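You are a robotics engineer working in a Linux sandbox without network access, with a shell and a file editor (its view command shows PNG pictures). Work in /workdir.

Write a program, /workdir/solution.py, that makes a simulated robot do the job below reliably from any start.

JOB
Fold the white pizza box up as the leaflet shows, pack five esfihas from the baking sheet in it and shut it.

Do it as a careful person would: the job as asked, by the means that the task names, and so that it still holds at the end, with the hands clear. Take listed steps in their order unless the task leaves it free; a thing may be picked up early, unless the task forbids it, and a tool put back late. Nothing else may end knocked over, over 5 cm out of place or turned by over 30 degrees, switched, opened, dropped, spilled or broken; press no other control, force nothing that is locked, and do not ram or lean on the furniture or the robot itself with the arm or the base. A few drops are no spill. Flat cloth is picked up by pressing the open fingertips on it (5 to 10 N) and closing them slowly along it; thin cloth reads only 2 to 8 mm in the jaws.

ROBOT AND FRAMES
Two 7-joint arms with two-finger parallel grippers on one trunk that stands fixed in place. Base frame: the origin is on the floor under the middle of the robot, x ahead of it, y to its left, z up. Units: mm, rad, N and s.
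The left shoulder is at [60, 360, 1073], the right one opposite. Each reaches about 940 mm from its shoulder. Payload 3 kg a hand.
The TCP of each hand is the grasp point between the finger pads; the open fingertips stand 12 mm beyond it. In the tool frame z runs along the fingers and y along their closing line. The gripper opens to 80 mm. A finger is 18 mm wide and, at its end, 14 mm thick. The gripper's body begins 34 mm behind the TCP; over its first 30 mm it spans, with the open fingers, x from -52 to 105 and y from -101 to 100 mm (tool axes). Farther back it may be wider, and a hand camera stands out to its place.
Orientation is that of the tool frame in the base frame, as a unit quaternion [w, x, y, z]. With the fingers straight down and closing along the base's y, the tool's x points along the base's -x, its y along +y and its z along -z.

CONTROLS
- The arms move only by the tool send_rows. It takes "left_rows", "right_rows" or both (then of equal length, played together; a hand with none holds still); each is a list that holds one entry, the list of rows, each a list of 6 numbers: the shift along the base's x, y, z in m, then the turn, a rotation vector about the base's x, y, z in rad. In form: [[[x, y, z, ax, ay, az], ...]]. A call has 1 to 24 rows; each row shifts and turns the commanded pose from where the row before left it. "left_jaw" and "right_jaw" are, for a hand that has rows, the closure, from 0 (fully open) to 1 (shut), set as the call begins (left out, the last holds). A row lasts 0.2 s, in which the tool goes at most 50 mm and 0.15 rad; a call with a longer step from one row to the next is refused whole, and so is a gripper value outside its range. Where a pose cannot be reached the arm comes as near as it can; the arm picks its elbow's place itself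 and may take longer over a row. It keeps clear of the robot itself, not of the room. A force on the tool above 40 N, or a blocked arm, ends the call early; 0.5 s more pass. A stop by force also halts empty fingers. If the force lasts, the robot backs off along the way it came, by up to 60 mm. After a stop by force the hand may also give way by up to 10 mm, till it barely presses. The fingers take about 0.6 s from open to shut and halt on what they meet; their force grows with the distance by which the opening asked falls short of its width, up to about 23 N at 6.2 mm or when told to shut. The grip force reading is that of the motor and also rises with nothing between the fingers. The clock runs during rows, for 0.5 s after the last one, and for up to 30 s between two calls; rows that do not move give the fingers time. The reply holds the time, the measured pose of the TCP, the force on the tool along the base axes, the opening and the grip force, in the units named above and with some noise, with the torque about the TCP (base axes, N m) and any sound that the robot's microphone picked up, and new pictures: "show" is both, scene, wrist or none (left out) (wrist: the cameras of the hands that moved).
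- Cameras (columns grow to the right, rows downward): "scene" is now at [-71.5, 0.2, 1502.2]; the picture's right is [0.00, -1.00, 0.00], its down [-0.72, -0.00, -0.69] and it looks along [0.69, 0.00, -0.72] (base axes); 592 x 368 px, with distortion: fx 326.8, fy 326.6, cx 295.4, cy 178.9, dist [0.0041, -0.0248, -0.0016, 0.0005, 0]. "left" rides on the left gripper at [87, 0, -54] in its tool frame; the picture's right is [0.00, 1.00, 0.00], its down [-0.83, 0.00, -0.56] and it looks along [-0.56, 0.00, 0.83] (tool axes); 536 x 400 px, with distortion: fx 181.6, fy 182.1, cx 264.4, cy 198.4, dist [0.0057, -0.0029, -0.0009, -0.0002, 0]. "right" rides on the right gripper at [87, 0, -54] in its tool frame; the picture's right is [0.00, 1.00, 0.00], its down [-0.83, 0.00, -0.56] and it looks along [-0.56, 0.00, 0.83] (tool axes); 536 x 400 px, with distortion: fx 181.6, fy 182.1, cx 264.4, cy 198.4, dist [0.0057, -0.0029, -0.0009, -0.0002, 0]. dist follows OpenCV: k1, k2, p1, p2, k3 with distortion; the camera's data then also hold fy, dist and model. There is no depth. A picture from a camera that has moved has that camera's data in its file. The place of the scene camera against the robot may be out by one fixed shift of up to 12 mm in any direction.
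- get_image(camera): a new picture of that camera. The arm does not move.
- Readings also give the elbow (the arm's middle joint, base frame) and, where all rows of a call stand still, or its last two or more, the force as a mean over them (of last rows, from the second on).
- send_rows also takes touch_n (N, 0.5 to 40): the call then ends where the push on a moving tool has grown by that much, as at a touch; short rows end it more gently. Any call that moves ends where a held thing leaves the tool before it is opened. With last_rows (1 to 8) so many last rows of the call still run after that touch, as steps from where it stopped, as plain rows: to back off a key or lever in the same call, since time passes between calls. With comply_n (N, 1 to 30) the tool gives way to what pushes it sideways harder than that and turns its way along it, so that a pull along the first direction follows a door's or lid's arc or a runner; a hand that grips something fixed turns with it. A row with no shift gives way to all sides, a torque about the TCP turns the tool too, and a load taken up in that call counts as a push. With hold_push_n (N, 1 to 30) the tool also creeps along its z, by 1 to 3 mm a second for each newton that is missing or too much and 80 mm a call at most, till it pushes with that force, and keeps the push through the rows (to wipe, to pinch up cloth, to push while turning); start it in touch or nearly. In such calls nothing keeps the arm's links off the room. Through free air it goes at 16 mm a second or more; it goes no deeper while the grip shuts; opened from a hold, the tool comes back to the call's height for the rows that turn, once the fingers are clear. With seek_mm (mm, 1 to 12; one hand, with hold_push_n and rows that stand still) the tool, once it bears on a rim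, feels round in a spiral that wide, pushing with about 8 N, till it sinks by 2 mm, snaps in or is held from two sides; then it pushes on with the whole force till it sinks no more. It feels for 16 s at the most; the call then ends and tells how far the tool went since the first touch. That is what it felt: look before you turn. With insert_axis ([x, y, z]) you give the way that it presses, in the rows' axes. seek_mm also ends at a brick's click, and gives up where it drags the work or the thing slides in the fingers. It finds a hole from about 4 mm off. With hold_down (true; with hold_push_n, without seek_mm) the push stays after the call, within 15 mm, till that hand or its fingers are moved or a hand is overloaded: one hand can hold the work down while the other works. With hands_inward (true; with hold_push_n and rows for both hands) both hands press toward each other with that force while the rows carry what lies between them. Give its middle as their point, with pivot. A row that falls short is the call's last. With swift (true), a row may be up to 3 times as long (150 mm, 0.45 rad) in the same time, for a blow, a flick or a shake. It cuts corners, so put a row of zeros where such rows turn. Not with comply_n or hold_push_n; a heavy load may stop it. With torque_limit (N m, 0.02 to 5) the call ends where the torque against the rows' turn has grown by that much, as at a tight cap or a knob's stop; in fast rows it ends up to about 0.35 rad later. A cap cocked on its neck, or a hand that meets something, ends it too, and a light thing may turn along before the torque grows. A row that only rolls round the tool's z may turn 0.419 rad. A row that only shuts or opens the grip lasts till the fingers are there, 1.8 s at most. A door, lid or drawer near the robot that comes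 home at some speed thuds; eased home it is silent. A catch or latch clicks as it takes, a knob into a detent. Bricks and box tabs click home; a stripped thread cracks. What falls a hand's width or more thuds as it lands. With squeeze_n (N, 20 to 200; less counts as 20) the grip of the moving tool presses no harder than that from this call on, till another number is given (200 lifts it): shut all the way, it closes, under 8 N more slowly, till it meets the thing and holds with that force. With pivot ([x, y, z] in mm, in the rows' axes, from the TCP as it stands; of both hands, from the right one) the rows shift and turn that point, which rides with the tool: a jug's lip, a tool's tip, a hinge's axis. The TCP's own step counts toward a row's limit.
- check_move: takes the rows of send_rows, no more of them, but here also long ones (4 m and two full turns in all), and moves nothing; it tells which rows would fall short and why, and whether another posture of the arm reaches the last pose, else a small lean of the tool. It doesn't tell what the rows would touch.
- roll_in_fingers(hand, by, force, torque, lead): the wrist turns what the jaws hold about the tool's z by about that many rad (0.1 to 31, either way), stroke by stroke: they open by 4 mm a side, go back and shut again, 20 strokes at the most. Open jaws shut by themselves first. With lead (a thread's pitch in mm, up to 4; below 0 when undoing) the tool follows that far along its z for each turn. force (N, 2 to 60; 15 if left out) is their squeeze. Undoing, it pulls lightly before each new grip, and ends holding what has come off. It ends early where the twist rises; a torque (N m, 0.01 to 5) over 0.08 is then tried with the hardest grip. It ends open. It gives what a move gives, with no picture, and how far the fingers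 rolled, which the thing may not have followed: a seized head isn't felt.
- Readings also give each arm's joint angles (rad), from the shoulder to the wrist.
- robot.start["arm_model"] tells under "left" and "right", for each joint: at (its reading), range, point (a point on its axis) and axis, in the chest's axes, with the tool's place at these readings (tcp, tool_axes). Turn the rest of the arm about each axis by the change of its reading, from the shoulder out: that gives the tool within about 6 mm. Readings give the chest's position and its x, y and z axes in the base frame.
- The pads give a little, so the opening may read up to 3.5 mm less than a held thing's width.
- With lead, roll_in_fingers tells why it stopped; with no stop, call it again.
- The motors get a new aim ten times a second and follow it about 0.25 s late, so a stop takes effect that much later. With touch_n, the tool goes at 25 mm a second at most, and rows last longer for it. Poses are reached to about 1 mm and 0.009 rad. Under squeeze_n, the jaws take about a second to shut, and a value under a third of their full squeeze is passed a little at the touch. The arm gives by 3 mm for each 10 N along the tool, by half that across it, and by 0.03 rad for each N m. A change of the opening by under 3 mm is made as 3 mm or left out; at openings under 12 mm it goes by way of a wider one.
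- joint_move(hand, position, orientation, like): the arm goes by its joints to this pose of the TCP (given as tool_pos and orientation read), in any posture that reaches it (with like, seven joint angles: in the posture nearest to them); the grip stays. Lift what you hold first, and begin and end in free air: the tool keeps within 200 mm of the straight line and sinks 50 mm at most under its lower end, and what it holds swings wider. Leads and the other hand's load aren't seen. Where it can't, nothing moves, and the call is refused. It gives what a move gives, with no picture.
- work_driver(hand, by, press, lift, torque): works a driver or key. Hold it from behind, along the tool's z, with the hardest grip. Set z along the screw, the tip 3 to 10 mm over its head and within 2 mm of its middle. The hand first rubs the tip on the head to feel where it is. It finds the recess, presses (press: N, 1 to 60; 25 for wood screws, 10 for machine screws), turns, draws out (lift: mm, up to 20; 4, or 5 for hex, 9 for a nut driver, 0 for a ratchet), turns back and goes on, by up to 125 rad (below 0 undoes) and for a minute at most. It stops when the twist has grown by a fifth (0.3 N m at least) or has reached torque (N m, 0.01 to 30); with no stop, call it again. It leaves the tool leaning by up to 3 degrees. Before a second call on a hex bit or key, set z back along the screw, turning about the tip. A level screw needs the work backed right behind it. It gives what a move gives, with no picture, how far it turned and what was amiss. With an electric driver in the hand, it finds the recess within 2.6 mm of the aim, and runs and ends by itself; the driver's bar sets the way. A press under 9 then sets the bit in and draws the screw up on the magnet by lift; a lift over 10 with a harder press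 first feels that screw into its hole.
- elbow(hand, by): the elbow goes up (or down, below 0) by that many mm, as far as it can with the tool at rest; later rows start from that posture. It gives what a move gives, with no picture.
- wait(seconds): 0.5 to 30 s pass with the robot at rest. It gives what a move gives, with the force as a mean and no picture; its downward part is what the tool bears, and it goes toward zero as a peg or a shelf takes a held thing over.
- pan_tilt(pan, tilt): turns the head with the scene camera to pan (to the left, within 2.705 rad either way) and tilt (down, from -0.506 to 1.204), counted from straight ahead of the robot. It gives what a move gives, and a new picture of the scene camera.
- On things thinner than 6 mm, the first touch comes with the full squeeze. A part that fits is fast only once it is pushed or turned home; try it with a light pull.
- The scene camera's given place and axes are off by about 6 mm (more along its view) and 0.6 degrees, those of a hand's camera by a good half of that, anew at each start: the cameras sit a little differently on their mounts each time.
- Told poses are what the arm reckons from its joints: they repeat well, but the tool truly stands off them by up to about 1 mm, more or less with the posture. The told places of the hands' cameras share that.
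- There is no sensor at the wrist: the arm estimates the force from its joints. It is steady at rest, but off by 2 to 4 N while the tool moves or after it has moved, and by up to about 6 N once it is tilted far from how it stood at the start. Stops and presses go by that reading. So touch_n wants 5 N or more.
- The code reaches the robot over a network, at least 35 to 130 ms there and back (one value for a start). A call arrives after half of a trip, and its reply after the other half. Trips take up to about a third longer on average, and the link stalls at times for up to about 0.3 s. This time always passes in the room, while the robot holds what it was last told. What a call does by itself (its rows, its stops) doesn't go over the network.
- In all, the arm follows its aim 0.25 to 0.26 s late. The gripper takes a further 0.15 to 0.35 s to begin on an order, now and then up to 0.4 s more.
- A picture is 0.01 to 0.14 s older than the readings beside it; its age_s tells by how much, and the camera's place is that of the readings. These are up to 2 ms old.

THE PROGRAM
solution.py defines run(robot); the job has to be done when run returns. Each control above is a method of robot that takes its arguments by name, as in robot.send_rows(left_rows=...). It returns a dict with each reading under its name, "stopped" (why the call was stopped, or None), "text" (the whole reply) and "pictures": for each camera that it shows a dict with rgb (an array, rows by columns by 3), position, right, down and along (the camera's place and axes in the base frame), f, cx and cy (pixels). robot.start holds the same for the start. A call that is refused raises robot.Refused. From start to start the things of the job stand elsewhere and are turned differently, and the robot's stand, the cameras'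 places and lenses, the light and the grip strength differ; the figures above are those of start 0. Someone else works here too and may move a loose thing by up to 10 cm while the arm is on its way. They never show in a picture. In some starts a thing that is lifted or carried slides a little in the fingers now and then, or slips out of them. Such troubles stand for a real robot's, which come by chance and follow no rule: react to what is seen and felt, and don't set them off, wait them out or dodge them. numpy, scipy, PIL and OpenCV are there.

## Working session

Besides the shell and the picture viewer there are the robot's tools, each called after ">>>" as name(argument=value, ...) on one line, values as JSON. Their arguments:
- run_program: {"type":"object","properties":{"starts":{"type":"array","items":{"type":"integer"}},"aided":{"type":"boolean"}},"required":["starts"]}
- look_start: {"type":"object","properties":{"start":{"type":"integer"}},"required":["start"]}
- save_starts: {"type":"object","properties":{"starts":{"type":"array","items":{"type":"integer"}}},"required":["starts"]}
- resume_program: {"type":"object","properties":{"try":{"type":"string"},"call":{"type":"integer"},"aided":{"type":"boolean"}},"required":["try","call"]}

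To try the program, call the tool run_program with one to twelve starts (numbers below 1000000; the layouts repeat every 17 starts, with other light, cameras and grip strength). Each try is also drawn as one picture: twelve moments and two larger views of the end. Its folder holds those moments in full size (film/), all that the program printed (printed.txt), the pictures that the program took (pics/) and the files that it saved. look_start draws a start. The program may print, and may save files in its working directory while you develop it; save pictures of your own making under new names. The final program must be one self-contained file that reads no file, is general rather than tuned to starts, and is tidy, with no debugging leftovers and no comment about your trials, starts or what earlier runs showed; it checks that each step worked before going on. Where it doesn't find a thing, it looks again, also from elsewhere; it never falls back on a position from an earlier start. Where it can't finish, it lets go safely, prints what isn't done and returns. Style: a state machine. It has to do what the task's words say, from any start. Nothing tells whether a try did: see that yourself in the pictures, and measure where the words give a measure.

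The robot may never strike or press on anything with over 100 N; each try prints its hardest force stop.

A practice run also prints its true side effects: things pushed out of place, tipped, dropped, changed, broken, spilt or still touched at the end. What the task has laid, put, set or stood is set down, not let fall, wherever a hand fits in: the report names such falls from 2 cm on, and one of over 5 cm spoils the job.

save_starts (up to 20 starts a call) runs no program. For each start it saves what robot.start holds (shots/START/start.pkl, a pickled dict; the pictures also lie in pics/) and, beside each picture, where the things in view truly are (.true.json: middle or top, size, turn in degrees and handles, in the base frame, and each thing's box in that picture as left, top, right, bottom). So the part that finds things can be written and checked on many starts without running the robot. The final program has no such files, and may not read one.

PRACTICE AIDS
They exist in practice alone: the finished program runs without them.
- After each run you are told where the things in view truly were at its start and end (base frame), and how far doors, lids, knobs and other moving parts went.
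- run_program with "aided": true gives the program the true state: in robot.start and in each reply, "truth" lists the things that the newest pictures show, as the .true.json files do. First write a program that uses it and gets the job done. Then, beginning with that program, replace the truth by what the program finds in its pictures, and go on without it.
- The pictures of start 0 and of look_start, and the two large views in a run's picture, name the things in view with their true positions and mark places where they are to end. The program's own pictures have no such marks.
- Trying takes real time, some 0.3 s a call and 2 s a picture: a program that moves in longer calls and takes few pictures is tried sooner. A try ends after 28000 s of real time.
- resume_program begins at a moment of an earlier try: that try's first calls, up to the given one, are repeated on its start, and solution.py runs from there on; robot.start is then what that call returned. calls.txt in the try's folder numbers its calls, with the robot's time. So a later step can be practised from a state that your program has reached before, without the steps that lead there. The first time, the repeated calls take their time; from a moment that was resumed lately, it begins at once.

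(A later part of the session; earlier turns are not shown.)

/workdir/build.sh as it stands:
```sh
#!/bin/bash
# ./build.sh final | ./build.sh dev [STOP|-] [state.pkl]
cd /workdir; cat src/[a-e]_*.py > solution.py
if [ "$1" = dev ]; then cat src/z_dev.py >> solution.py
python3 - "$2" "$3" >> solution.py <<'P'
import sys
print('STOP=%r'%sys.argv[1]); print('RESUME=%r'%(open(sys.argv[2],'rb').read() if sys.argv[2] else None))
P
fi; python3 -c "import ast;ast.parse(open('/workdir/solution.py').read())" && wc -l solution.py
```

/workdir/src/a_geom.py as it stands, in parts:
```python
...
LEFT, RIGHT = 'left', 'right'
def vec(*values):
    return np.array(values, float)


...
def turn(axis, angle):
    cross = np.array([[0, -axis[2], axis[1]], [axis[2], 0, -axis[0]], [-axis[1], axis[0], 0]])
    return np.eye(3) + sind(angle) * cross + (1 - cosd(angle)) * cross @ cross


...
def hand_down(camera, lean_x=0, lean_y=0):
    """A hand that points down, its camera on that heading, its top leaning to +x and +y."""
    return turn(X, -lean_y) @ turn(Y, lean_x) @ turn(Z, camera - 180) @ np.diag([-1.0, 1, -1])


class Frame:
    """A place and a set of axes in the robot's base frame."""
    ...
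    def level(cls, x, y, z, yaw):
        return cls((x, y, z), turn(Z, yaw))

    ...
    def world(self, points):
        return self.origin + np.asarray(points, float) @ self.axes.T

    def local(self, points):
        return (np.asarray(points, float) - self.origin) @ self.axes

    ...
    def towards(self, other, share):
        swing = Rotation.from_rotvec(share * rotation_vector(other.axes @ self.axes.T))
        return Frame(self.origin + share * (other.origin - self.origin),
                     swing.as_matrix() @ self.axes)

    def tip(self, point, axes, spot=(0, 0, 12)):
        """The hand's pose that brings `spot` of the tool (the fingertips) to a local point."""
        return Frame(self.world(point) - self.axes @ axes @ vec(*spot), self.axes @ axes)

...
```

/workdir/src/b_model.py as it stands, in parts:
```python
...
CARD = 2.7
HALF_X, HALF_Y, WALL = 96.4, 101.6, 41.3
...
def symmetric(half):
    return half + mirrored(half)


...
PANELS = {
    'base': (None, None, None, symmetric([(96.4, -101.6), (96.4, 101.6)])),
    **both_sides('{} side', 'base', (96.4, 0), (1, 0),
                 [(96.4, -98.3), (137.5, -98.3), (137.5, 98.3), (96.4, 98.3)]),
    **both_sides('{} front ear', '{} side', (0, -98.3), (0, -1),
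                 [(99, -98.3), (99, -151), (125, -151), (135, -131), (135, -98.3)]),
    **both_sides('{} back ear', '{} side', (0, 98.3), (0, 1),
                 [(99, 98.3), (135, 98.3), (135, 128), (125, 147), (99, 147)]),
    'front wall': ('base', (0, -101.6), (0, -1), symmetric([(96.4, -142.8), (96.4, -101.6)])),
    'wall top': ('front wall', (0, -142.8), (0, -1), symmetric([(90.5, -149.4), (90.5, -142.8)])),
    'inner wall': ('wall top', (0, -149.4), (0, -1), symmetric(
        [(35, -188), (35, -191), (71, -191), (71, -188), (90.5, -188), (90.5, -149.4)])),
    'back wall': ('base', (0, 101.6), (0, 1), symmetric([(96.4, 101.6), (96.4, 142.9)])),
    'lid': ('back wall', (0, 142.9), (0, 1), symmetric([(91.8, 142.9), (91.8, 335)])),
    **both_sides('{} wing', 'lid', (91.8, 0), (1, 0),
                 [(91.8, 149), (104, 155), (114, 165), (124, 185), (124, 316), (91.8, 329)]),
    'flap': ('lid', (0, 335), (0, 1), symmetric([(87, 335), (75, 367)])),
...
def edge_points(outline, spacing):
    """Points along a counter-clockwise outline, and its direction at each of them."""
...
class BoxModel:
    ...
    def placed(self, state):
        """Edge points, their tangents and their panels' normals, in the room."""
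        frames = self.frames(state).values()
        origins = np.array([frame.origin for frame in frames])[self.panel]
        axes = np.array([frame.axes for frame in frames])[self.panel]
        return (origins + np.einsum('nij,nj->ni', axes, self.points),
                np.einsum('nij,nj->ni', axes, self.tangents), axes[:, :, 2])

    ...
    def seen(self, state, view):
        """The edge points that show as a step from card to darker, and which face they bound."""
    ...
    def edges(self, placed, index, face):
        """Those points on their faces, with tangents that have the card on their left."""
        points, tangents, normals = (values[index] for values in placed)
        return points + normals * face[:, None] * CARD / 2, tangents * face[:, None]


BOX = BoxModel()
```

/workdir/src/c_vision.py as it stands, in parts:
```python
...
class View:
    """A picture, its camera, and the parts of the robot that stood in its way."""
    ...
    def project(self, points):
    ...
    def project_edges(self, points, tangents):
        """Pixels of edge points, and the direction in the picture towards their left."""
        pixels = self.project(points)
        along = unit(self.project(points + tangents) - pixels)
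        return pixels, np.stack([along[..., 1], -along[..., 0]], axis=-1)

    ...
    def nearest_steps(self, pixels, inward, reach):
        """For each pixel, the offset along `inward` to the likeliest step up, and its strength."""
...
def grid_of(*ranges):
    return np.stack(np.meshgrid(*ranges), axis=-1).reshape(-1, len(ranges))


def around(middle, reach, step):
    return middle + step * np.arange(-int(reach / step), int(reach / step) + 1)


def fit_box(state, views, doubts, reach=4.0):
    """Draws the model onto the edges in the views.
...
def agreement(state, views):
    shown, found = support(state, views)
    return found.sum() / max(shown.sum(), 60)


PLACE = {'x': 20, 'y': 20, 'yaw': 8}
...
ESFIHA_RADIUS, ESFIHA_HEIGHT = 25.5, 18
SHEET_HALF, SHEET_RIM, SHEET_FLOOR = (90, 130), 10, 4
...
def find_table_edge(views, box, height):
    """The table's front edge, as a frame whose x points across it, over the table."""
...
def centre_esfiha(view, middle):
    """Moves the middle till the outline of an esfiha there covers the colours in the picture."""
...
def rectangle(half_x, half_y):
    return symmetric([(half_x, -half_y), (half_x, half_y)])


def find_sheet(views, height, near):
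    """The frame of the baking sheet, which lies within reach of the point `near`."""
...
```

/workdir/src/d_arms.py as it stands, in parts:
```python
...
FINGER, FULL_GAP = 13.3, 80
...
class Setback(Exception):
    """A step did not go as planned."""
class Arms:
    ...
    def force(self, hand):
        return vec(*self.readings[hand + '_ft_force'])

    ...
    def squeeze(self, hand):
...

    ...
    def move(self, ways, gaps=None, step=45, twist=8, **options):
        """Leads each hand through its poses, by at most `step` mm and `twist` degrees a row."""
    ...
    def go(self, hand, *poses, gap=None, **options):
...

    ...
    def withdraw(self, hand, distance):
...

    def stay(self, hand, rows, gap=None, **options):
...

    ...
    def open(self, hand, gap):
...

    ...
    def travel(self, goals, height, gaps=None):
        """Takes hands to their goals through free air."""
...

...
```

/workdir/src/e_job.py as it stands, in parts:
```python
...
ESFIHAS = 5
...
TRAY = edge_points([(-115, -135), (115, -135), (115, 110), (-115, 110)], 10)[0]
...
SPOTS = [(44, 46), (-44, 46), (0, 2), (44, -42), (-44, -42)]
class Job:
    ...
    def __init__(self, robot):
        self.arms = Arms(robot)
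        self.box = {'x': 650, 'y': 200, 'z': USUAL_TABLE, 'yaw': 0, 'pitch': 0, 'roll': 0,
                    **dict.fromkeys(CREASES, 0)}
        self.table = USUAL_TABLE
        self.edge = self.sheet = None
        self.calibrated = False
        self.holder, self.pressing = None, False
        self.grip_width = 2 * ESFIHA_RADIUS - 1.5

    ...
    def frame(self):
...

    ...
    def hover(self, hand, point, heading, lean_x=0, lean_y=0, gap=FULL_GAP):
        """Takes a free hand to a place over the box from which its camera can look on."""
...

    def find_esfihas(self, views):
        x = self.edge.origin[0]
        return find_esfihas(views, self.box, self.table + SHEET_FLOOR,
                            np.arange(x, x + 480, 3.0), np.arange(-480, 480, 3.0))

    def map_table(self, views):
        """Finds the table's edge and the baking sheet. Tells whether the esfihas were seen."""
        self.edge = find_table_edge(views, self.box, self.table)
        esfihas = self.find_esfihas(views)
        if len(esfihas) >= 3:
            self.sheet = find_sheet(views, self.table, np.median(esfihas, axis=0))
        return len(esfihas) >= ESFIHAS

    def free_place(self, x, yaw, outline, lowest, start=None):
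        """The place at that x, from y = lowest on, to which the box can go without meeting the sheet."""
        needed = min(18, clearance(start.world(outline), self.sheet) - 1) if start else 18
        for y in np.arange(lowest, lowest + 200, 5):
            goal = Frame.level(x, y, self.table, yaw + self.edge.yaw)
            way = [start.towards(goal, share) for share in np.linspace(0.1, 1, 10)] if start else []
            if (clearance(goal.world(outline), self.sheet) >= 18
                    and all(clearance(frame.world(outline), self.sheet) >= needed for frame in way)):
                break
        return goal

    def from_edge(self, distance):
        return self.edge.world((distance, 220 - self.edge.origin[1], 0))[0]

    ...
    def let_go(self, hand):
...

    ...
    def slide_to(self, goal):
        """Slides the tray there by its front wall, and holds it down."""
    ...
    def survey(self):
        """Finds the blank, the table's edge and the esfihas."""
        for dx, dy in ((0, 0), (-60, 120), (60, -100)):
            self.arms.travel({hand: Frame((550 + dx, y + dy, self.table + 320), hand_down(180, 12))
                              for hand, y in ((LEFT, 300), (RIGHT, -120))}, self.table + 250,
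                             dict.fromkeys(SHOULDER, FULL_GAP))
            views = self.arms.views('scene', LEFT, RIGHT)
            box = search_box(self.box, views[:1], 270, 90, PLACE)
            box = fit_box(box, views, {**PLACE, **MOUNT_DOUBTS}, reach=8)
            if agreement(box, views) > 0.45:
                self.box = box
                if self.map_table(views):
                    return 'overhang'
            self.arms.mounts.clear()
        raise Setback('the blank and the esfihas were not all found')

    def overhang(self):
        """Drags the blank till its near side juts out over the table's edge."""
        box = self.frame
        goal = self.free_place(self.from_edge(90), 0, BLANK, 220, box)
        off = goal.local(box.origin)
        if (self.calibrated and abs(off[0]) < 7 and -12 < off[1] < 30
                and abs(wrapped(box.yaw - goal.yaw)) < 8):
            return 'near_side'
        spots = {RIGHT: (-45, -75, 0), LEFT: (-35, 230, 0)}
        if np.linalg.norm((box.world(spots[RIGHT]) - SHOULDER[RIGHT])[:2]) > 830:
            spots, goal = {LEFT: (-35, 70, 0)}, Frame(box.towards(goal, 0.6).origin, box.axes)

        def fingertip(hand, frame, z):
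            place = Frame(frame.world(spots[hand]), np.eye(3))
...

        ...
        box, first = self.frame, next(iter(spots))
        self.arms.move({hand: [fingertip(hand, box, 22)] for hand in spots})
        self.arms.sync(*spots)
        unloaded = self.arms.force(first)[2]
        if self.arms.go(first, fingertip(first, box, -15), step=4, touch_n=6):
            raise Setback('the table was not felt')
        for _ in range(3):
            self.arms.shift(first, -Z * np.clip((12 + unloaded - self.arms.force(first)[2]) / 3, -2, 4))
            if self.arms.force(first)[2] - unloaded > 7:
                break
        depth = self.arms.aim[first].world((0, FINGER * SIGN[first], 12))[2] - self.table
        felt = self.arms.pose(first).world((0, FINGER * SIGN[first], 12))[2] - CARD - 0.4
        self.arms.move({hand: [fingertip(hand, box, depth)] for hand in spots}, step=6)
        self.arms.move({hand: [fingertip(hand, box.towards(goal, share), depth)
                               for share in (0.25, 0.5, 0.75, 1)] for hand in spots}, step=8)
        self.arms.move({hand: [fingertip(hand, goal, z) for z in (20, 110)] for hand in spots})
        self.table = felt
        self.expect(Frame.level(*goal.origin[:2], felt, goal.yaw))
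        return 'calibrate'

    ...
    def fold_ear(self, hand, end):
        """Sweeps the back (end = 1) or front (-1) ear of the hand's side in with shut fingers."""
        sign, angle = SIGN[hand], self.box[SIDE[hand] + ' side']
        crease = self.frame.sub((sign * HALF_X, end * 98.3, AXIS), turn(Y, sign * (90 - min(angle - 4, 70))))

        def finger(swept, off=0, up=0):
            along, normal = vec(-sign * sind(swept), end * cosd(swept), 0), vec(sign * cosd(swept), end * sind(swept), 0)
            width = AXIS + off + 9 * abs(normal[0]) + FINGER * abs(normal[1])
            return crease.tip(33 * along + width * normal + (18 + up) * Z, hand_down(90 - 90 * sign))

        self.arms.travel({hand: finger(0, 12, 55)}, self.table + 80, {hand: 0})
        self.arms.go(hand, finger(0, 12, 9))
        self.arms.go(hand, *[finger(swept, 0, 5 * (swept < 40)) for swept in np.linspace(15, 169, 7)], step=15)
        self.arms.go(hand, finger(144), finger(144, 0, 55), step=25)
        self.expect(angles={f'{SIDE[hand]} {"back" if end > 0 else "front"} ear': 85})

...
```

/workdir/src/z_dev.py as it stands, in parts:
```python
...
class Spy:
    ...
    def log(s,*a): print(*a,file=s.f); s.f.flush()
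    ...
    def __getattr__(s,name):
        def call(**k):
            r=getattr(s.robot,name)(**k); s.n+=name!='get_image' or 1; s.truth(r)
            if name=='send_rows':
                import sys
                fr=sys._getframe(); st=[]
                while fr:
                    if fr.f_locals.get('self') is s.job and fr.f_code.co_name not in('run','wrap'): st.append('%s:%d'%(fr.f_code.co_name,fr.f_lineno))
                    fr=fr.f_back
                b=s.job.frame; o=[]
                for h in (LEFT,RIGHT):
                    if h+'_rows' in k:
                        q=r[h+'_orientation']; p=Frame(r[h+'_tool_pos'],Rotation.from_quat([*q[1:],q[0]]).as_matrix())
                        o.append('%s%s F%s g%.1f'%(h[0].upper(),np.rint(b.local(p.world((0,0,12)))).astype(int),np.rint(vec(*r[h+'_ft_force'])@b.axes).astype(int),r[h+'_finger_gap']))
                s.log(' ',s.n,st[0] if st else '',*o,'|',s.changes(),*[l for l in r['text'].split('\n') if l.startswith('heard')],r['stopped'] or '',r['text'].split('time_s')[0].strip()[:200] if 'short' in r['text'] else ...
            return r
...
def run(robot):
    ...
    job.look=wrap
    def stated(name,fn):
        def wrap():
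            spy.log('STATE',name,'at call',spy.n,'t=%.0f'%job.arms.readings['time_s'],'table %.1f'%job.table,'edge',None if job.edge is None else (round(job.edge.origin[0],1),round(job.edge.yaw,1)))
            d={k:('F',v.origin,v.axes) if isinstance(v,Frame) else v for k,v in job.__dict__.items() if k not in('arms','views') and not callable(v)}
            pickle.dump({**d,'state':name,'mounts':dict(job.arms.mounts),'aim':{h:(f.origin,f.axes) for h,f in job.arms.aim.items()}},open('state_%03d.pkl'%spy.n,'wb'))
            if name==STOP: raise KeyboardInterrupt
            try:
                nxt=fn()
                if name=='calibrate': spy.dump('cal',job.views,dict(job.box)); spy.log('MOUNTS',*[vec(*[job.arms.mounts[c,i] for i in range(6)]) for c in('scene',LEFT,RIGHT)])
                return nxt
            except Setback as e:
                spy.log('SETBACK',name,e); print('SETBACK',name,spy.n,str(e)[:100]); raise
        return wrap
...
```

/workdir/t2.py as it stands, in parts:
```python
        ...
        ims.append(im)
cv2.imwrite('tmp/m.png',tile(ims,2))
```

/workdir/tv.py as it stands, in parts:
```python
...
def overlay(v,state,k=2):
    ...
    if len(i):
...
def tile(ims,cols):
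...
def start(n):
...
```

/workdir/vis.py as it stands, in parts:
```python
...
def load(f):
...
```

```bash
cd /workdir; cut -c1-200 runs/066_start13/log.txt; grep -v "^  " runs/066_start0/log.txt | cut -c1-200; tail -8 runs/066_start0/log.txt | cut -c1-300
```

```text
STATE survey at call 0 t=0 table 740.0 edge None
  1 survey:957 L[-103  100  308] F[ 0 -1  0] g80.0 R[-102 -320  308] F[1 2 4] g80.0 | box 590 247 741 y-6 t0 baking sheet 638 -156 745 y5 t0  
STATE overhang at call 4 t=1 table 740.0 edge (np.float64(411.6), np.float64(-0.3))
  5 overhang:986 L[-33 218 115] F[1 1 1] g0.0 R[-47 -62 115] F[0 2 1] g0.0 |   
LOOK 7 err [ 1.6 -0.8  0.3 -0.5] agr 0.75 n2 2s 
  8 overhang:991 L[-33 218  26] F[1 0 0] g0.0 R[-46 -63  27] F[ 0  3 -1] g0.0 |   
  9 overhang:994 R[-46 -62   8] F[-1  0  3] g0.0 |  stopped in row 7 (right hand): the force on the tool changed by as much as was asked; the commanded pose now lies on the row's line, as far along as
  10 overhang:997 R[-46 -62   7] F[-3 -1  7] g0.0 |   
  11 overhang:1002 L[-34 217   7] F[-2 -2  6] g0.0 R[-46 -62   7] F[0 1 5] g0.0 |   
  12 overhang:1003 L[-145  176    7] F[3 0 5] g0.0 R[-124 -103    7] F[4 3 7] g0.0 | box 522 230 742 y-1 t0  
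  13 overhang:1005 L[-144  176  115] F[-1  0  0] g0.0 R[-124 -103  114] F[2 0 1] g0.0 |   
STATE calibrate at call 13 t=38 table 739.5 edge (np.float64(411.6), np.float64(-0.3))
  14 calibrate:1016 L[ 48 190 210] F[0 0 0] g79.6 R[  50 -110  190] F[2 1 1] g80.0 |   
LOOK 16 err [ 2.3 -0.4 -1.2 -0.6] agr 0.79 n2 2s 
  17 calibrate:1016 L[-51 188 210] F[1 0 0] g79.6 R[ -43 -112  191] F[1 0 3] g80.0 |   
  18 calibrate:1016 L[-55 188 210] F[ 1 -1  0] g79.6 R[ -46 -111  191] F[0 2 2] g80.0 |   
LOOK 20 err [-1.3  0.4 -1.2 -0.2] agr 0.57 n2 2s 
  21 calibrate:1016 L[ -4 190 211] F[-1  0  0] g79.6 R[   2 -109  190] F[1 1 1] g80.0 |   
LOOK 23 err [ 0.9  1.2 -1.2 -0.2] agr 0.63 n2 2s 
MOUNTS [-1.3  0.8  8.4 -0.7  0.5  0.4] [ 1.5 -0.4 -3.4 -0.1  0.3 -0.5] [-0.1 -2.1 -3.1  0.1  0.3 -0.6]
STATE overhang at call 24 t=55 table 739.5 edge (np.float64(388.5), np.float64(-3.1))
  25 overhang:986 L[-35 218 115] F[0 1 0] g0.0 R[-45 -63 114] F[-2 -1  3] g0.0 |   
LOOK 27 err [ 0.9  0.1 -1.2  0.2] agr 0.74 n2 2s 
  28 overhang:991 L[-35 218  25] F[1 0 0] g0.0 R[-45 -63  26] F[ 0 -1  2] g0.0 |   
  29 overhang:994 R[-45 -63   8] F[-1 -1  4] g0.0 |  stopped in row 8 (right hand): the force on the tool changed by as much as was asked; the commanded pose now lies on the row's line, as far along a
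  30 overhang:997 R[-45 -63   8] F[ 0 -2  8] g0.0 |   
  31 overhang:997 R[-45 -63   7] F[-1 -3 12] g0.0 |   
  32 overhang:1002 L[-35 217   7] F[-3 -2 11] g0.0 R[-45 -63   7] F[-2 -3 13] g0.0 |   
  33 overhang:1003 L[-68 210   7] F[5 1 8] g0.0 R[-89 -71   7] F[ 3  1 10] g0.0 | box 490 225 741 y-2 t0  
  34 overhang:1005 L[-71 208 115] F[0 0 0] g0.0 R[-92 -71 114] F[0 1 3] g0.0 | box 488 225 742 y-2 t0  
STATE calibrate at call 34 t=99 table 739.0 edge (np.float64(388.5), np.float64(-3.1))
  35 calibrate:1016 L[-10 190 210] F[ 0 -1 -1] g80.0 R[   5 -109  191] F[1 2 2] g80.0 |   
LOOK 37 err [ 0.2 -0.3 -1.7  0.3] agr 0.73 n2 2s 
MOUNTS [-1.3  0.8  8.4 -0.7  0.5  0.4] [ 1.5 -0.4 -3.4 -0.1  0.3 -0.5] [-0.1 -2.1 -3.1  0.1  0.3 -0.6]
STATE overhang at call 37 t=103 table 739.0 edge (np.float64(388.5), np.float64(-3.1))
  38 overhang:986 L[-34 217 114] F[-1  0  1] g0.0 R[-45 -62 113] F[0 1 3] g0.0 |   
LOOK 40 err [ 0.8  0.8 -1.7  0.7] agr 0.79 n2 2s 
  41 overhang:991 L[-35 217  28] F[1 0 0] g0.0 R[-45 -63  27] F[-1  1  2] g0.0 |   
  42 overhang:994 R[-45 -62   9] F[0 1 4] g0.0 |  stopped in row 6 (right hand): the force on the tool changed by as much as was asked; the commanded pose now lies on the row's line, as far along as t
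  43 overhang:997 R[-45 -62   8] F[-2  0  9] g0.0 |   
  44 overhang:997 R[-45 -62   8] F[-3 -1 12] g0.0 |   
  45 overhang:1002 L[-35 218   7] F[-2 -5 14] g0.0 R[-45 -62   8] F[-1  0 10] g0.0 |   
  46 overhang:1003 L[-37 216   7] F[ 3  3 12] g0.0 R[-56 -66   8] F[4 1 7] g0.0 | box 484 223 742 y-2 t0  
  47 overhang:1005 L[-40 213 113] F[ 1 -1  0] g0.0 R[-58 -68 114] F[1 1 0] g0.0 |   
STATE calibrate at call 47 t=119 table 739.4 edge (np.float64(388.5), np.float64(-3.1))
  48 calibrate:1016 L[ -9 190 210] F[-1 -1  0] g79.6 R[   5 -110  190] F[0 0 0] g79.6 |   
LOOK 50 err [-0.1 -0.7 -1.3 -0.3] agr 0.72 n2 2s 
MOUNTS [-1.3  0.8  8.4 -0.7  0.5  0.4] [ 1.5 -0.4 -3.4 -0.1  0.3 -0.5] [-0.1 -2.1 -3.1  0.1  0.3 -0.6]
STATE overhang at call 50 t=123 table 739.4 edge (np.float64(388.5), np.float64(-3.1))
STATE near_side at call 50 t=123 table 739.4 edge (np.float64(388.5), np.float64(-3.1))
  51 near_side:1034 R[-151    0   41] F[2 1 3] g71.8 |   
LOOK 53 err [-0.  -0.8 -1.3 -0.3] agr 0.80 n2 1s 
  54 near_side:1039 R[-107    0    7] F[-1  0  2] g71.8 |   
  55 close_on:889 R[-105    0   10] F[ 1 -1  7] g3.1 | NS=32 box 488 224 741 y-2 t0  
  56 near_side:1043 R[-66  -1  17] F[2 1 0] g2.7 | NS=58 box 523 221 742 y-2 t0  
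STATE far_side at call 56 t=137 table 739.4 edge (np.float64(388.5), np.float64(-3.1))
  57 far_side:1055 L[124 125 208] F[ 0 -1  0] g79.6 |   
  58 far_side:1056 R[-86 -78  88] F[-1  1  2] g2.7 | BW=-3 NS=28 box 516 220 815 y42 t3  
LOOK 60 err [ 0.7  1.7 -0.8 -0.1] agr 0.78 n2 2s 
  61 far_side:1064 L[156   1  75] F[ 0  0 -1] g79.6 |   
  62 far_side:1065 L[106   1  78] F[1 0 0] g79.6 |   
  63 close_on:889 L[104   0  78] F[-3 -1  2] g2.7 | FS=40  
  64 far_side:1069 L[102   1  14] F[-3 -2 -1] g2.7 R[-105   -1   16] F[1 2 3] g2.7 | BW=-1 NS=56 FS=62 box 517 222 743 y42 t1  
  65 let_go:914 L[104   0  16] F[ 0 -1  3] g39.4 | FS=56 box 517 220 741 y42 t0  
  66 let_go:915 L[133   1  73] F[0 0 0] g39.8 |   
  67 hover:848 L[ 40   1 170] F[ 0  0 -1] g79.6 |   
LOOK 69 err [-0.8  0.2 -0.3 -0.3] agr 0.64 n2 3s FS 53/56 NS 65/56 
STATE far_ears at call 69 t=162 table 739.4 edge (np.float64(388.5), np.float64(-3.1))
  70 fold_ear:1089 L[160 131  41] F[-1  0  0] g0.0 |   
  71 fold_ear:1090 L[139 130  16] F[-3  0  5] g0.0 |  stopped in row 1 (left hand): the force on the tool passed its limit at 40 N (the readings are from after the stop); the commanded pose is now the
SETBACK far_ears a move was stopped: stopped in row 1 (left hand): the force on the tool passed its limit at 40 N (the readings are from after the stop); the commanded pose is now the measured one
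END 71 
STATE survey at call 0 t=0 table 740.0 edge None
STATE overhang at call 4 t=2 table 740.0 edge (np.float64(458.0), np.float64(-0.1))
LOOK 7 err [ 0.3 -0.6  0.3 -0.5] agr 0.55 n2 2s 
STATE calibrate at call 14 t=42 table 738.6 edge (np.float64(458.0), np.float64(-0.1))
LOOK 17 err [ 0.  -1.5 -2.1  0.1] agr 0.71 n2 2s 
LOOK 21 err [-0.6  5.8 -2.1 -0.1] agr 0.51 n2 2s 
LOOK 24 err [ 0.5  0.6 -2.1  0.6] agr 0.53 n2 2s 
MOUNTS [-2.9  4.1  9.6 -0.7  0.3  0.8] [ 4.6 -3.9  1.7 -0.2 -0.4  0.2] [ 2.1  0.5 -1.  -0.3 -0.2  0.3]
STATE overhang at call 25 t=58 table 738.6 edge (np.float64(426.4), np.float64(-6.7))
LOOK 28 err [-0.5 -0.  -2.1  0.1] agr 0.72 n2 2s 
STATE calibrate at call 34 t=103 table 738.6 edge (np.float64(426.4), np.float64(-6.7))
LOOK 37 err [ 0.   0.5 -2.1 -0.6] agr 0.72 n2 2s 
MOUNTS [-2.9  4.1  9.6 -0.7  0.3  0.8] [ 4.6 -3.9  1.7 -0.2 -0.4  0.2] [ 2.1  0.5 -1.  -0.3 -0.2  0.3]
STATE overhang at call 37 t=107 table 738.6 edge (np.float64(426.4), np.float64(-6.7))
LOOK 40 err [-0.3  0.7 -2.1 -0.5] agr 0.69 n2 2s 
STATE calibrate at call 47 t=126 table 738.3 edge (np.float64(426.4), np.float64(-6.7))
LOOK 50 err [-0.9  0.5 -2.4 -0.3] agr 0.72 n2 2s 
MOUNTS [-2.9  4.1  9.6 -0.7  0.3  0.8] [ 4.6 -3.9  1.7 -0.2 -0.4  0.2] [ 2.1  0.5 -1.  -0.3 -0.2  0.3]
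STATE overhang at call 50 t=131 table 738.3 edge (np.float64(426.4), np.float64(-6.7))
STATE near_side at call 50 t=131 table 738.3 edge (np.float64(426.4), np.float64(-6.7))
LOOK 53 err [-0.3  0.7 -2.4 -0.2] agr 0.71 n2 2s 
STATE far_side at call 56 t=147 table 738.3 edge (np.float64(426.4), np.float64(-6.7))
LOOK 60 err [ 0.9  0.7 -3.5 -0.3] agr 0.84 n2 2s 
LOOK 69 err [ 1.2  2.3 -2.4 -0.2] agr 0.68 n2 4s FS 57/56 
STATE far_ears at call 69 t=173 table 738.3 edge (np.float64(426.4), np.float64(-6.7))
SETBACK far_ears the left hand fell short of its aim
END 74 
STATE far_ears at call 69 t=173 table 738.3 edge (np.float64(426.4), np.float64(-6.7))
  70 fold_ear:1089 L[158 132  47] F[1 1 1] g0.0 |   
  71 fold_ear:1090 L[130 130  10] F[0 2 2] g0.0 |   
  72 fold_ear:1091 L[91 68 27] F[0 1 2] g0.0 | FS=53 FBE=169 box 557 216 742 y37 t0  
  73 fold_ear:1092 L[114  81  80] F[1 1 1] g0.0 | FS=51 FBE=87  
  74 fold_ear:1089 L[ 153 -119   71] F[ 2 -1  1] g0.0 | BW=1  
SETBACK far_ears the left hand fell short of its aim
END 74 
```

```bash
cd /workdir; cat >> tv.py <<'E'
import glob
def look(path):
    d=pickle.load(open(path,'rb')); m=Counter(d['mounts'])
    d['V']=[View(n,{**p,'rgb':cv2.imdecode(p['rgb'],1)},m,b) for n,p,b in d['views']]; return d
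E
cat > t3.py <<'E'
from tv import *
MD={(c,i):s*(6 if i<3 else .6) for i in range(6) for c,s in(('scene',1),(LEFT,.55),(RIGHT,.55))}
acc={}; ims=[]
for f in ('runs/066_start13/look_024.pkl','runs/066_start0/look_025.pkl'):
    d=look(f); V=d['V']; st={**d['box'],'z':740.}
    st=fit_box(st,V,{**PLACE,**MD},3); print([round(agreement(st,[v]),2) for v in V],[vec(*[V[0].mounts[c,i] for i in range(6)]) for c in(LEFT,RIGHT)])
    ims+=[overlay(v,st,1.1) for v in V[:6]]
    for v in V[:6]:
        i,fa=BOX.seen(st,v); P,Tn=BOX.edges(BOX.placed(st),i,fa); px,n=v.project_edges(P,Tn); o,s=v.nearest_steps(px,n,2.)
        k=np.sum((v.project(P+np.cross(Tn,Z))-px)*n,axis=1)
        for j,oo,ss,kk in zip(i,o,s,k):
            if ss>.6 and abs(oo)<3 and abs(kk)>.35: acc.setdefault((list(PANELS)[BOX.panel[j]],tuple(np.round(BOX.outward[j,:2],1).tolist())),[]).append(oo/kk)
for k,v in sorted(acc.items()): 
    if len(v)>12: print(k,len(v),'%.2f +- %.2f'%(np.median(v),np.std(v)))
cv2.imwrite('tmp/m.png',tile(ims[:6],3))
E
python3 t3.py
```

```text
[np.float64(0.73), np.float64(0.91), np.float64(0.7), np.float64(0.72), np.float64(0.71), np.float64(0.81), np.float64(0.9)] [array([ 1.3, -0.4, -3.8, -0.1,  0.3, -0.6]), array([-0.1, -1.9, -3.5,  0.1,  0.3, -0.6])]
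[np.float64(0.71), np.float64(0.86), np.float64(0.64), np.float64(0.69), np.float64(0.7), np.float64(0.74), np.float64(0.92)] [array([ 4.8, -3.7,  0.5, -0.3, -0.5,  0.2]), array([ 2.3,  1.3, -2.2, -0.4, -0.2,  0.3])]
('back wall', (-1.0, 0.0)) 59 -1.45 +- 0.84
('back wall', (1.0, 0.0)) 52 -1.34 +- 0.65
('far back ear', (-1.0, 0.0)) 56 -1.54 +- 0.61
('far back ear', (0.0, 1.0)) 23 0.20 +- 1.22
('far back ear', (0.9, 0.5)) 13 -0.10 +- 0.31
('far back ear', (1.0, 0.0)) 32 0.22 +- 0.49
('far front ear', (-1.0, 0.0)) 55 -1.12 +- 0.76
('far front ear', (0.0, -1.0)) 23 -0.87 +- 1.82
('far front ear', (1.0, 0.0)) 29 0.27 +- 0.62
('far side', (1.0, 0.0)) 223 -0.19 +- 0.34
('far wing', (0.4, -0.9)) 13 0.96 +- 1.19
('far wing', (0.9, -0.4)) 22 0.95 +- 1.30
('far wing', (1.0, 0.0)) 135 0.72 +- 0.73
('flap', (-0.9, 0.4)) 30 -0.17 +- 0.37
('flap', (0.0, 1.0)) 88 0.31 +- 0.44
('flap', (0.9, 0.4)) 15 -0.03 +- 0.27
('front wall', (-1.0, 0.0)) 40 -0.06 +- 0.96
('front wall', (1.0, 0.0)) 37 0.26 +- 0.68
('inner wall', (-1.0, 0.0)) 31 1.22 +- 0.91
('inner wall', (0.0, -1.0)) 94 -0.12 +- 1.50
('inner wall', (1.0, 0.0)) 18 1.87 +- 0.87
('lid', (-1.0, 0.0)) 14 0.03 +- 0.56
('near back ear', (-1.0, 0.0)) 32 0.52 +- 0.33
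('near back ear', (-0.9, 0.5)) 20 0.13 +- 0.51
('near back ear', (0.0, 1.0)) 36 -0.13 +- 0.95
('near back ear', (1.0, 0.0)) 61 -1.11 +- 0.60
('near front ear', (-1.0, 0.0)) 13 0.71 +- 0.48
('near front ear', (1.0, 0.0)) 45 -1.22 +- 2.07
('near side', (-1.0, 0.0)) 208 -0.20 +- 0.34
('near wing', (-1.0, 0.0)) 83 0.36 +- 0.54
('near wing', (-0.9, -0.4)) 32 0.57 +- 0.85
('near wing', (-0.7, -0.7)) 15 0.85 +- 1.23
('near wing', (-0.4, -0.9)) 16 1.25 +- 0.88
('near wing', (-0.4, 0.9)) 19 -0.56 +- 0.21
```

View /workdir/tmp/m.png

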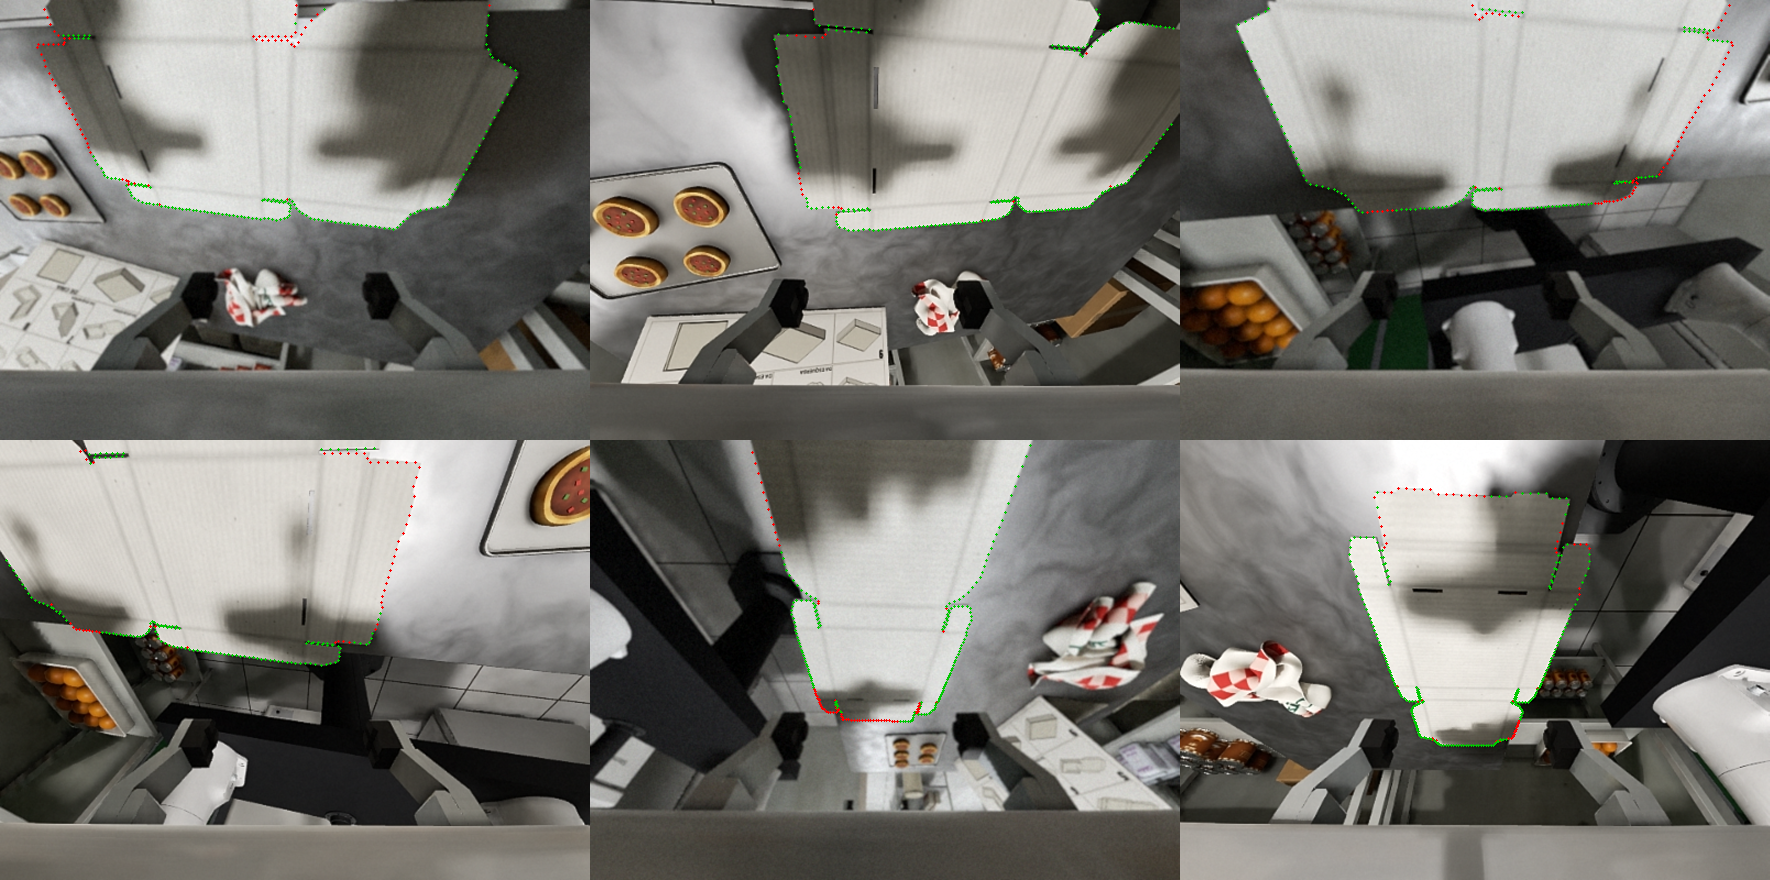

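```bash
cd /workdir; cat > ed.py <<'E'
def edit(path,*pairs):
    s=open('/workdir/src/'+path).read()
    for a,b in zip(pairs[::2],pairs[1::2]):
        assert s.count(a)==1,(s.count(a),a[:80])
        s=s.replace(a,b)
    open('/workdir/src/'+path,'w').write(s)
def method(path,name,new):
    "replace a method (or top-level def) by name"
    import re
    s=open('/workdir/src/'+path).read()
    m=re.search(r'^( *)def %s\(.*?(?=^\1(?:def |@|# -----)|^(?:def|class) |^# ------|\Z)'%name,s,re.S|re.M); assert m,name
    tail='\n\n\n' if m.group(0).endswith('\n\n\n') else '\n\n'
    open('/workdir/src/'+path,'w').write(s[:m.start()]+(new.strip('\n')+tail if new else '')+s[m.end():])
E
python3 - <<'E'
from ed import *
edit('b_model.py',"[(99, -98.3), (99, -151), (125, -151), (135, -131), (135, -98.3)]","[(99.7, -98.3), (99.7, -150.5), (125, -150.5), (135.4, -131), (135.4, -98.3)]",
"[(99, 98.3), (135, 98.3), (135, 128), (125, 147), (99, 147)]","[(99.7, 98.3), (135.4, 98.3), (135.4, 128), (125, 147), (99.7, 147)]",
"symmetric([(90.5, -149.4), (90.5, -142.8)])","symmetric([(92, -149.4), (92, -142.8)])",
"(90.5, -188), (90.5, -149.4)","(92, -188), (92, -149.4)",
"symmetric([(96.4, 101.6), (96.4, 142.9)])","symmetric([(95.5, 101.6), (95.5, 142.9)])",
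"[(91.8, 149), (104, 155), (114, 165), (124, 185), (124, 316), (91.8, 329)]","[(91.8, 148), (104, 154), (114.5, 164), (124.5, 184), (124.5, 316), (91.8, 328.5)]")
method('c_vision.py','clearance','''
def beyond(points, frame, half):
    """How far points lie outside (below zero: inside) a rectangle about the frame, seen from above."""
    excess = np.abs(frame.local(points)[..., :2]) - half
    return np.linalg.norm(np.maximum(excess, 0), axis=-1) + np.minimum(excess.max(axis=-1), 0)
''')
method('e_job.py','map_table','''
    def map_table(self, views, box):
        """Finds the table's edge and the baking sheet. Tells whether the esfihas were seen."""
        self.edge = find_table_edge(views, box, self.table)
        esfihas = self.find_esfihas(views, box)
        if len(esfihas) >= 3:
            self.sheet = find_sheet(views, self.table, np.median(esfihas, axis=0))
        return len(esfihas) >= ESFIHAS
''')
method('e_job.py','find_esfihas','''
    def find_esfihas(self, views, box):
        x = self.edge.origin[0]
        return find_esfihas(views, box, self.table + SHEET_FLOOR,
                            np.arange(x - 12, x + 480, 3.0), np.arange(-480, 480, 3.0))
''')
method('e_job.py','free_place','''
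    def free_place(self, x, yaw, outline, lowest, start=None):
        """The place at that x, from y = lowest on, to which the box can go without meeting the sheet."""
        def room(frame):
            return beyond(frame.world(outline), self.sheet, SHEET_HALF).min()

        for y in np.arange(lowest, lowest + 200, 5):
            goal = Frame.level(x, y, self.table, yaw + self.edge.yaw)
            way = [start.towards(goal, share) for share in np.linspace(0.1, 1, 10)] if start else []
            if room(goal) >= 18 and all(room(frame) >= min(18, room(start) - 1) for frame in way):
                break
        return goal
''')
edit('e_job.py',"""                if self.map_table(views):
""","""                if self.map_table(views, box):
                    self.first_look = views, dict(box)
""","            self.map_table(views)\n","            self.map_table(*self.first_look)\n",
"self.edge = self.sheet = None","self.edge = self.sheet = self.first_look = None",
"- CARD - 0.4","- CARD + 0.5",
"turn(Y, sign * (90 - min(angle - 4, 70))))","turn(Y, sign * (90 - np.clip(angle - 4, 58, 70))))",
"""        self.arms.move({hand: [fingertip(hand, box.towards(goal, share), depth)
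                               for share in (0.25, 0.5, 0.75, 1)] for hand in spots}, step=8)
        self.arms.move({hand: [fingertip(hand, goal, z) for z in (20, 110)] for hand in spots})
""","""        way = [box.towards(goal, share) for share in np.linspace(0.25, 1.08, 4)]
        self.arms.move({hand: [fingertip(hand, frame, depth) for frame in way] for hand in spots}, step=8)
        self.arms.move({hand: [fingertip(hand, way[-1], z) for z in (20, 110)] for hand in spots})
""","abs(off[0]) < 7 and -12 < off[1] < 30","-14 < off[0] < 7 and -12 < off[1] < 30",
"if self.arms.force(first)[2] - unloaded > 7:","if self.arms.force(first)[2] - unloaded > 9:")
method('e_job.py','pack','''
    def finger_room(self, middle, heading, others):
        """How far the open fingers about an esfiha stay from others, the sheet's rim and the walls."""
        across = ESFIHA_RADIUS + 5 + np.linspace(0, FINGER, 4)
        fingers = Frame.level(*middle, heading).world(grid_of([-9, 0, 9], np.r_[across, -across], [0]))
        return min(np.abs(beyond(fingers, self.sheet, SHEET_HALF) + 2).min() - 3,
                   np.abs(beyond(fingers, self.frame, (HALF_X, HALF_Y))).min() - 6,
                   *[np.linalg.norm((fingers - other)[:, :2], axis=1).min() - ESFIHA_RADIUS
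                     for other in others])

    def grip_heading(self, middle, others):
        """The hand's heading that leaves its fingers room and keeps its body clear of the rest."""
        if beyond(middle, self.frame, (HALF_X, HALF_Y)) < 0:
            return max(self.frame.yaw + np.arange(195, 346, 15), key=lambda heading: min(
                self.finger_room(middle, heading, others), 12) - abs(heading - 260) / 100)
        far_end = self.sheet.world(edge_points(rectangle(*SHEET_HALF), 10)[0])[:, 0].max()

        def worth(heading):
            body = Frame.level(*middle, heading).world([(-40, 100, 0), (-40, -100, 0), (105, 0, 0)])
            return (min(self.finger_room(middle, heading, others), 8) - abs(heading - 215) / 50
                    - max(body[:, 0].max() - far_end, 0) / 8)

        return max(np.arange(120, 301, 10), key=worth)

    def over(self, middle, heading, height):
        """The right hand with its fingertips about an esfiha there, lifted by that height."""
        return Frame(middle, np.eye(3)).tip((height + 2.5) * Z, hand_down(heading))

    def pick_esfiha(self, middle, others):
        """Grips the esfiha that was seen there, gently. Returns its place and the hand's heading."""
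        arms, heading = self.arms, self.grip_heading(middle, others)
        arms.travel({RIGHT: self.over(middle, heading, 75)}, self.table + 90, {RIGHT: FULL_GAP})
        view, = arms.views(RIGHT)
        seen = find_esfihas([view], self.box, middle[2], around(middle[0], 60, 2), around(middle[1], 60, 2))
        seen = [place for place in seen if np.linalg.norm(place - middle) < 15]
        if not seen:
            raise Setback('the esfiha is no longer where it was')
        middle = centre_esfiha(view, seen[0])
        arms.go(RIGHT, self.over(middle, heading, 45), gap=2 * ESFIHA_RADIUS + 10)
        arms.go(RIGHT, self.over(middle, heading, 0), step=15)
        for _ in range(6):
            arms.stay(RIGHT, 5, gap=self.grip_width)
            if 3 <= arms.squeeze(RIGHT) <= 6.3:
                return middle, heading
            self.grip_width += np.clip((arms.squeeze(RIGHT) - 4.6) / 3.7, -1.1, 1.1)
            arms.stay(RIGHT, 3, gap=self.grip_width + 6)
        self.grip_width = 2 * ESFIHA_RADIUS - 1.5
        raise Setback('the esfiha was not gripped')

    def carry_esfiha(self, middle, heading, spot, others):
        """Carries the gripped esfiha low over the wall and sets it down."""
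        arms, turned = self.arms, self.grip_heading(spot, others)
        clear = WALL + 10
        outside = beyond(middle, self.frame, (HALF_X, HALF_Y))
        share = np.clip((outside - 70) / np.linalg.norm(spot - middle), 0, 1)
        way = [self.over(middle, heading, 28)] + [
            self.over(middle + part * (spot - middle), heading + part * (turned - heading), height)
            for part, height in ((0.7 * share, 28), (share, clear), (0.5 + share / 2, clear), (1, clear))]
        arms.go(RIGHT, *way, step=25)
        if arms.squeeze(RIGHT) < 1.5:
            raise Setback('the esfiha slipped from the fingers')
        arms.go(RIGHT, self.over(spot, turned, 0.5), step=12)
        arms.open(RIGHT, 2 * ESFIHA_RADIUS + 7)
        arms.withdraw(RIGHT, 70)

    def look_in_box(self):
        """The esfihas that lie in the box."""
        self.hover(RIGHT, (-10, -30, 150), 240)
        self.look()
        x, y = self.frame.origin[:2]
        seen = find_esfihas(self.views[1:2], self.box, self.table + CARD, around(x, 150, 2.5), around(y, 150, 2.5))
        return [centre_esfiha(self.views[1], place) for place in seen
                if beyond(place, self.frame, (HALF_X, HALF_Y)) < -15]

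    def look_at_sheet(self):
        """The esfihas that lie outside the box."""
        views, middle = [], self.sheet.origin
        for shift in (vec(-10, 0, 0), vec(-60, 110, 50), vec(20, -110, 50)):
            place = vec(np.clip(middle[0], 520, 660), middle[1], self.table + 220) + shift
            self.arms.travel({RIGHT: Frame(place, hand_down(180, 8))}, self.table + 150, {RIGHT: FULL_GAP})
            views += self.arms.views(RIGHT)
            seen = [place for place in self.find_esfihas(views, self.box)
                    if beyond(place, self.frame, (HALF_X, HALF_Y)) > 15]
            if len(seen) + self.packed >= ESFIHAS:
                break
        return views, seen

    def pack(self):
        """Sets one more esfiha in the box, or finds that all are in it."""
        if self.holder:
            self.slide_to(self.free_place(self.from_edge(112), 0, TRAY, 150))
            self.let_go(RIGHT)
            self.hover(LEFT, (30, 250, 300), 120, lean_y=10)
        inside = self.look_in_box()
        self.packed = len(inside)
        if self.packed >= ESFIHAS:
            return 'shut_lid'
        spots = [self.frame.world((x, y, CARD)) for x, y in SPOTS]
        free = [spot for spot in spots if all(np.linalg.norm(spot - place) > 14 for place in inside)]
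        astray = [place for place in inside if all(np.linalg.norm(spot - place) > 14 for spot in spots)]
        if astray:
            middle = astray[0]
            inside = others = [place for place in inside if place is not middle]
            spot = min(free, key=lambda spot: np.linalg.norm(spot - middle))
        else:
            views, seen = self.look_at_sheet()
            if not seen:
                raise Setback('no more esfihas are to be seen')
            if len(seen) >= 2:
                self.sheet = find_sheet(views, self.table, self.sheet.origin)
            middle = max(seen, key=lambda place: place[1])
            others, spot = [place for place in seen if place is not middle], free[0]
            if beyond(middle, self.sheet, SHEET_HALF) > 0:
                middle[2] = self.table
        self.carry_esfiha(*self.pick_esfiha(middle, others), spot, inside)
        return 'pack'
''')
edit('e_job.py',"        self.calibrated = False\n","        self.calibrated, self.packed = False, 0\n")
edit('z_dev.py',"not in('arms','views')","not in('arms','views','first_look')",
"s.log(' ',s.n,","s.log(' ',s.n,","'%s%s F%s g%.1f'%(","'%s%s F%s g%.1f/%.0f'%(","r[h+'_finger_gap']))","r[h+'_finger_gap'],r[h+'_gripper_force']))",
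"r['stopped'] or ''","(r['stopped'] or '')[:110]",
"(round(job.edge.origin[0],1),round(job.edge.yaw,1))","vec(job.edge.origin[0],job.edge.yaw),'sheet',None if job.sheet is None else vec(*job.sheet.origin[:2],job.sheet.yaw),'clock',time.strftime('%M:%S')",
"    def stated(name,fn):","""    pick=job.pick_esfiha
    def wrap2(m,o):
        r=pick(m,o); t=min(spy.E,key=lambda t:np.linalg.norm(t['centre']-r[0])); spy.log('PICK',r[0],r[1],'rough err',(m-t['centre'])[:2],'err',r[0]-t['centre']+9*Z,'squeeze',job.arms.squeeze(RIGHT)); return r
    job.pick_esfiha=wrap2
    lib=job.look_in_box
    def wrap3():
        r=lib(); spy.log('INBOX',*[job.frame.local(p)[:2] for p in r],'true',*[np.rint(job.frame.local(t['centre'])) for t in spy.E if abs(job.frame.local(t['centre'])[1])<110]); return r
    job.look_in_box=wrap3
    def stated(name,fn):""")
E
./build.sh dev -
```

```text
1577 solution.py
```

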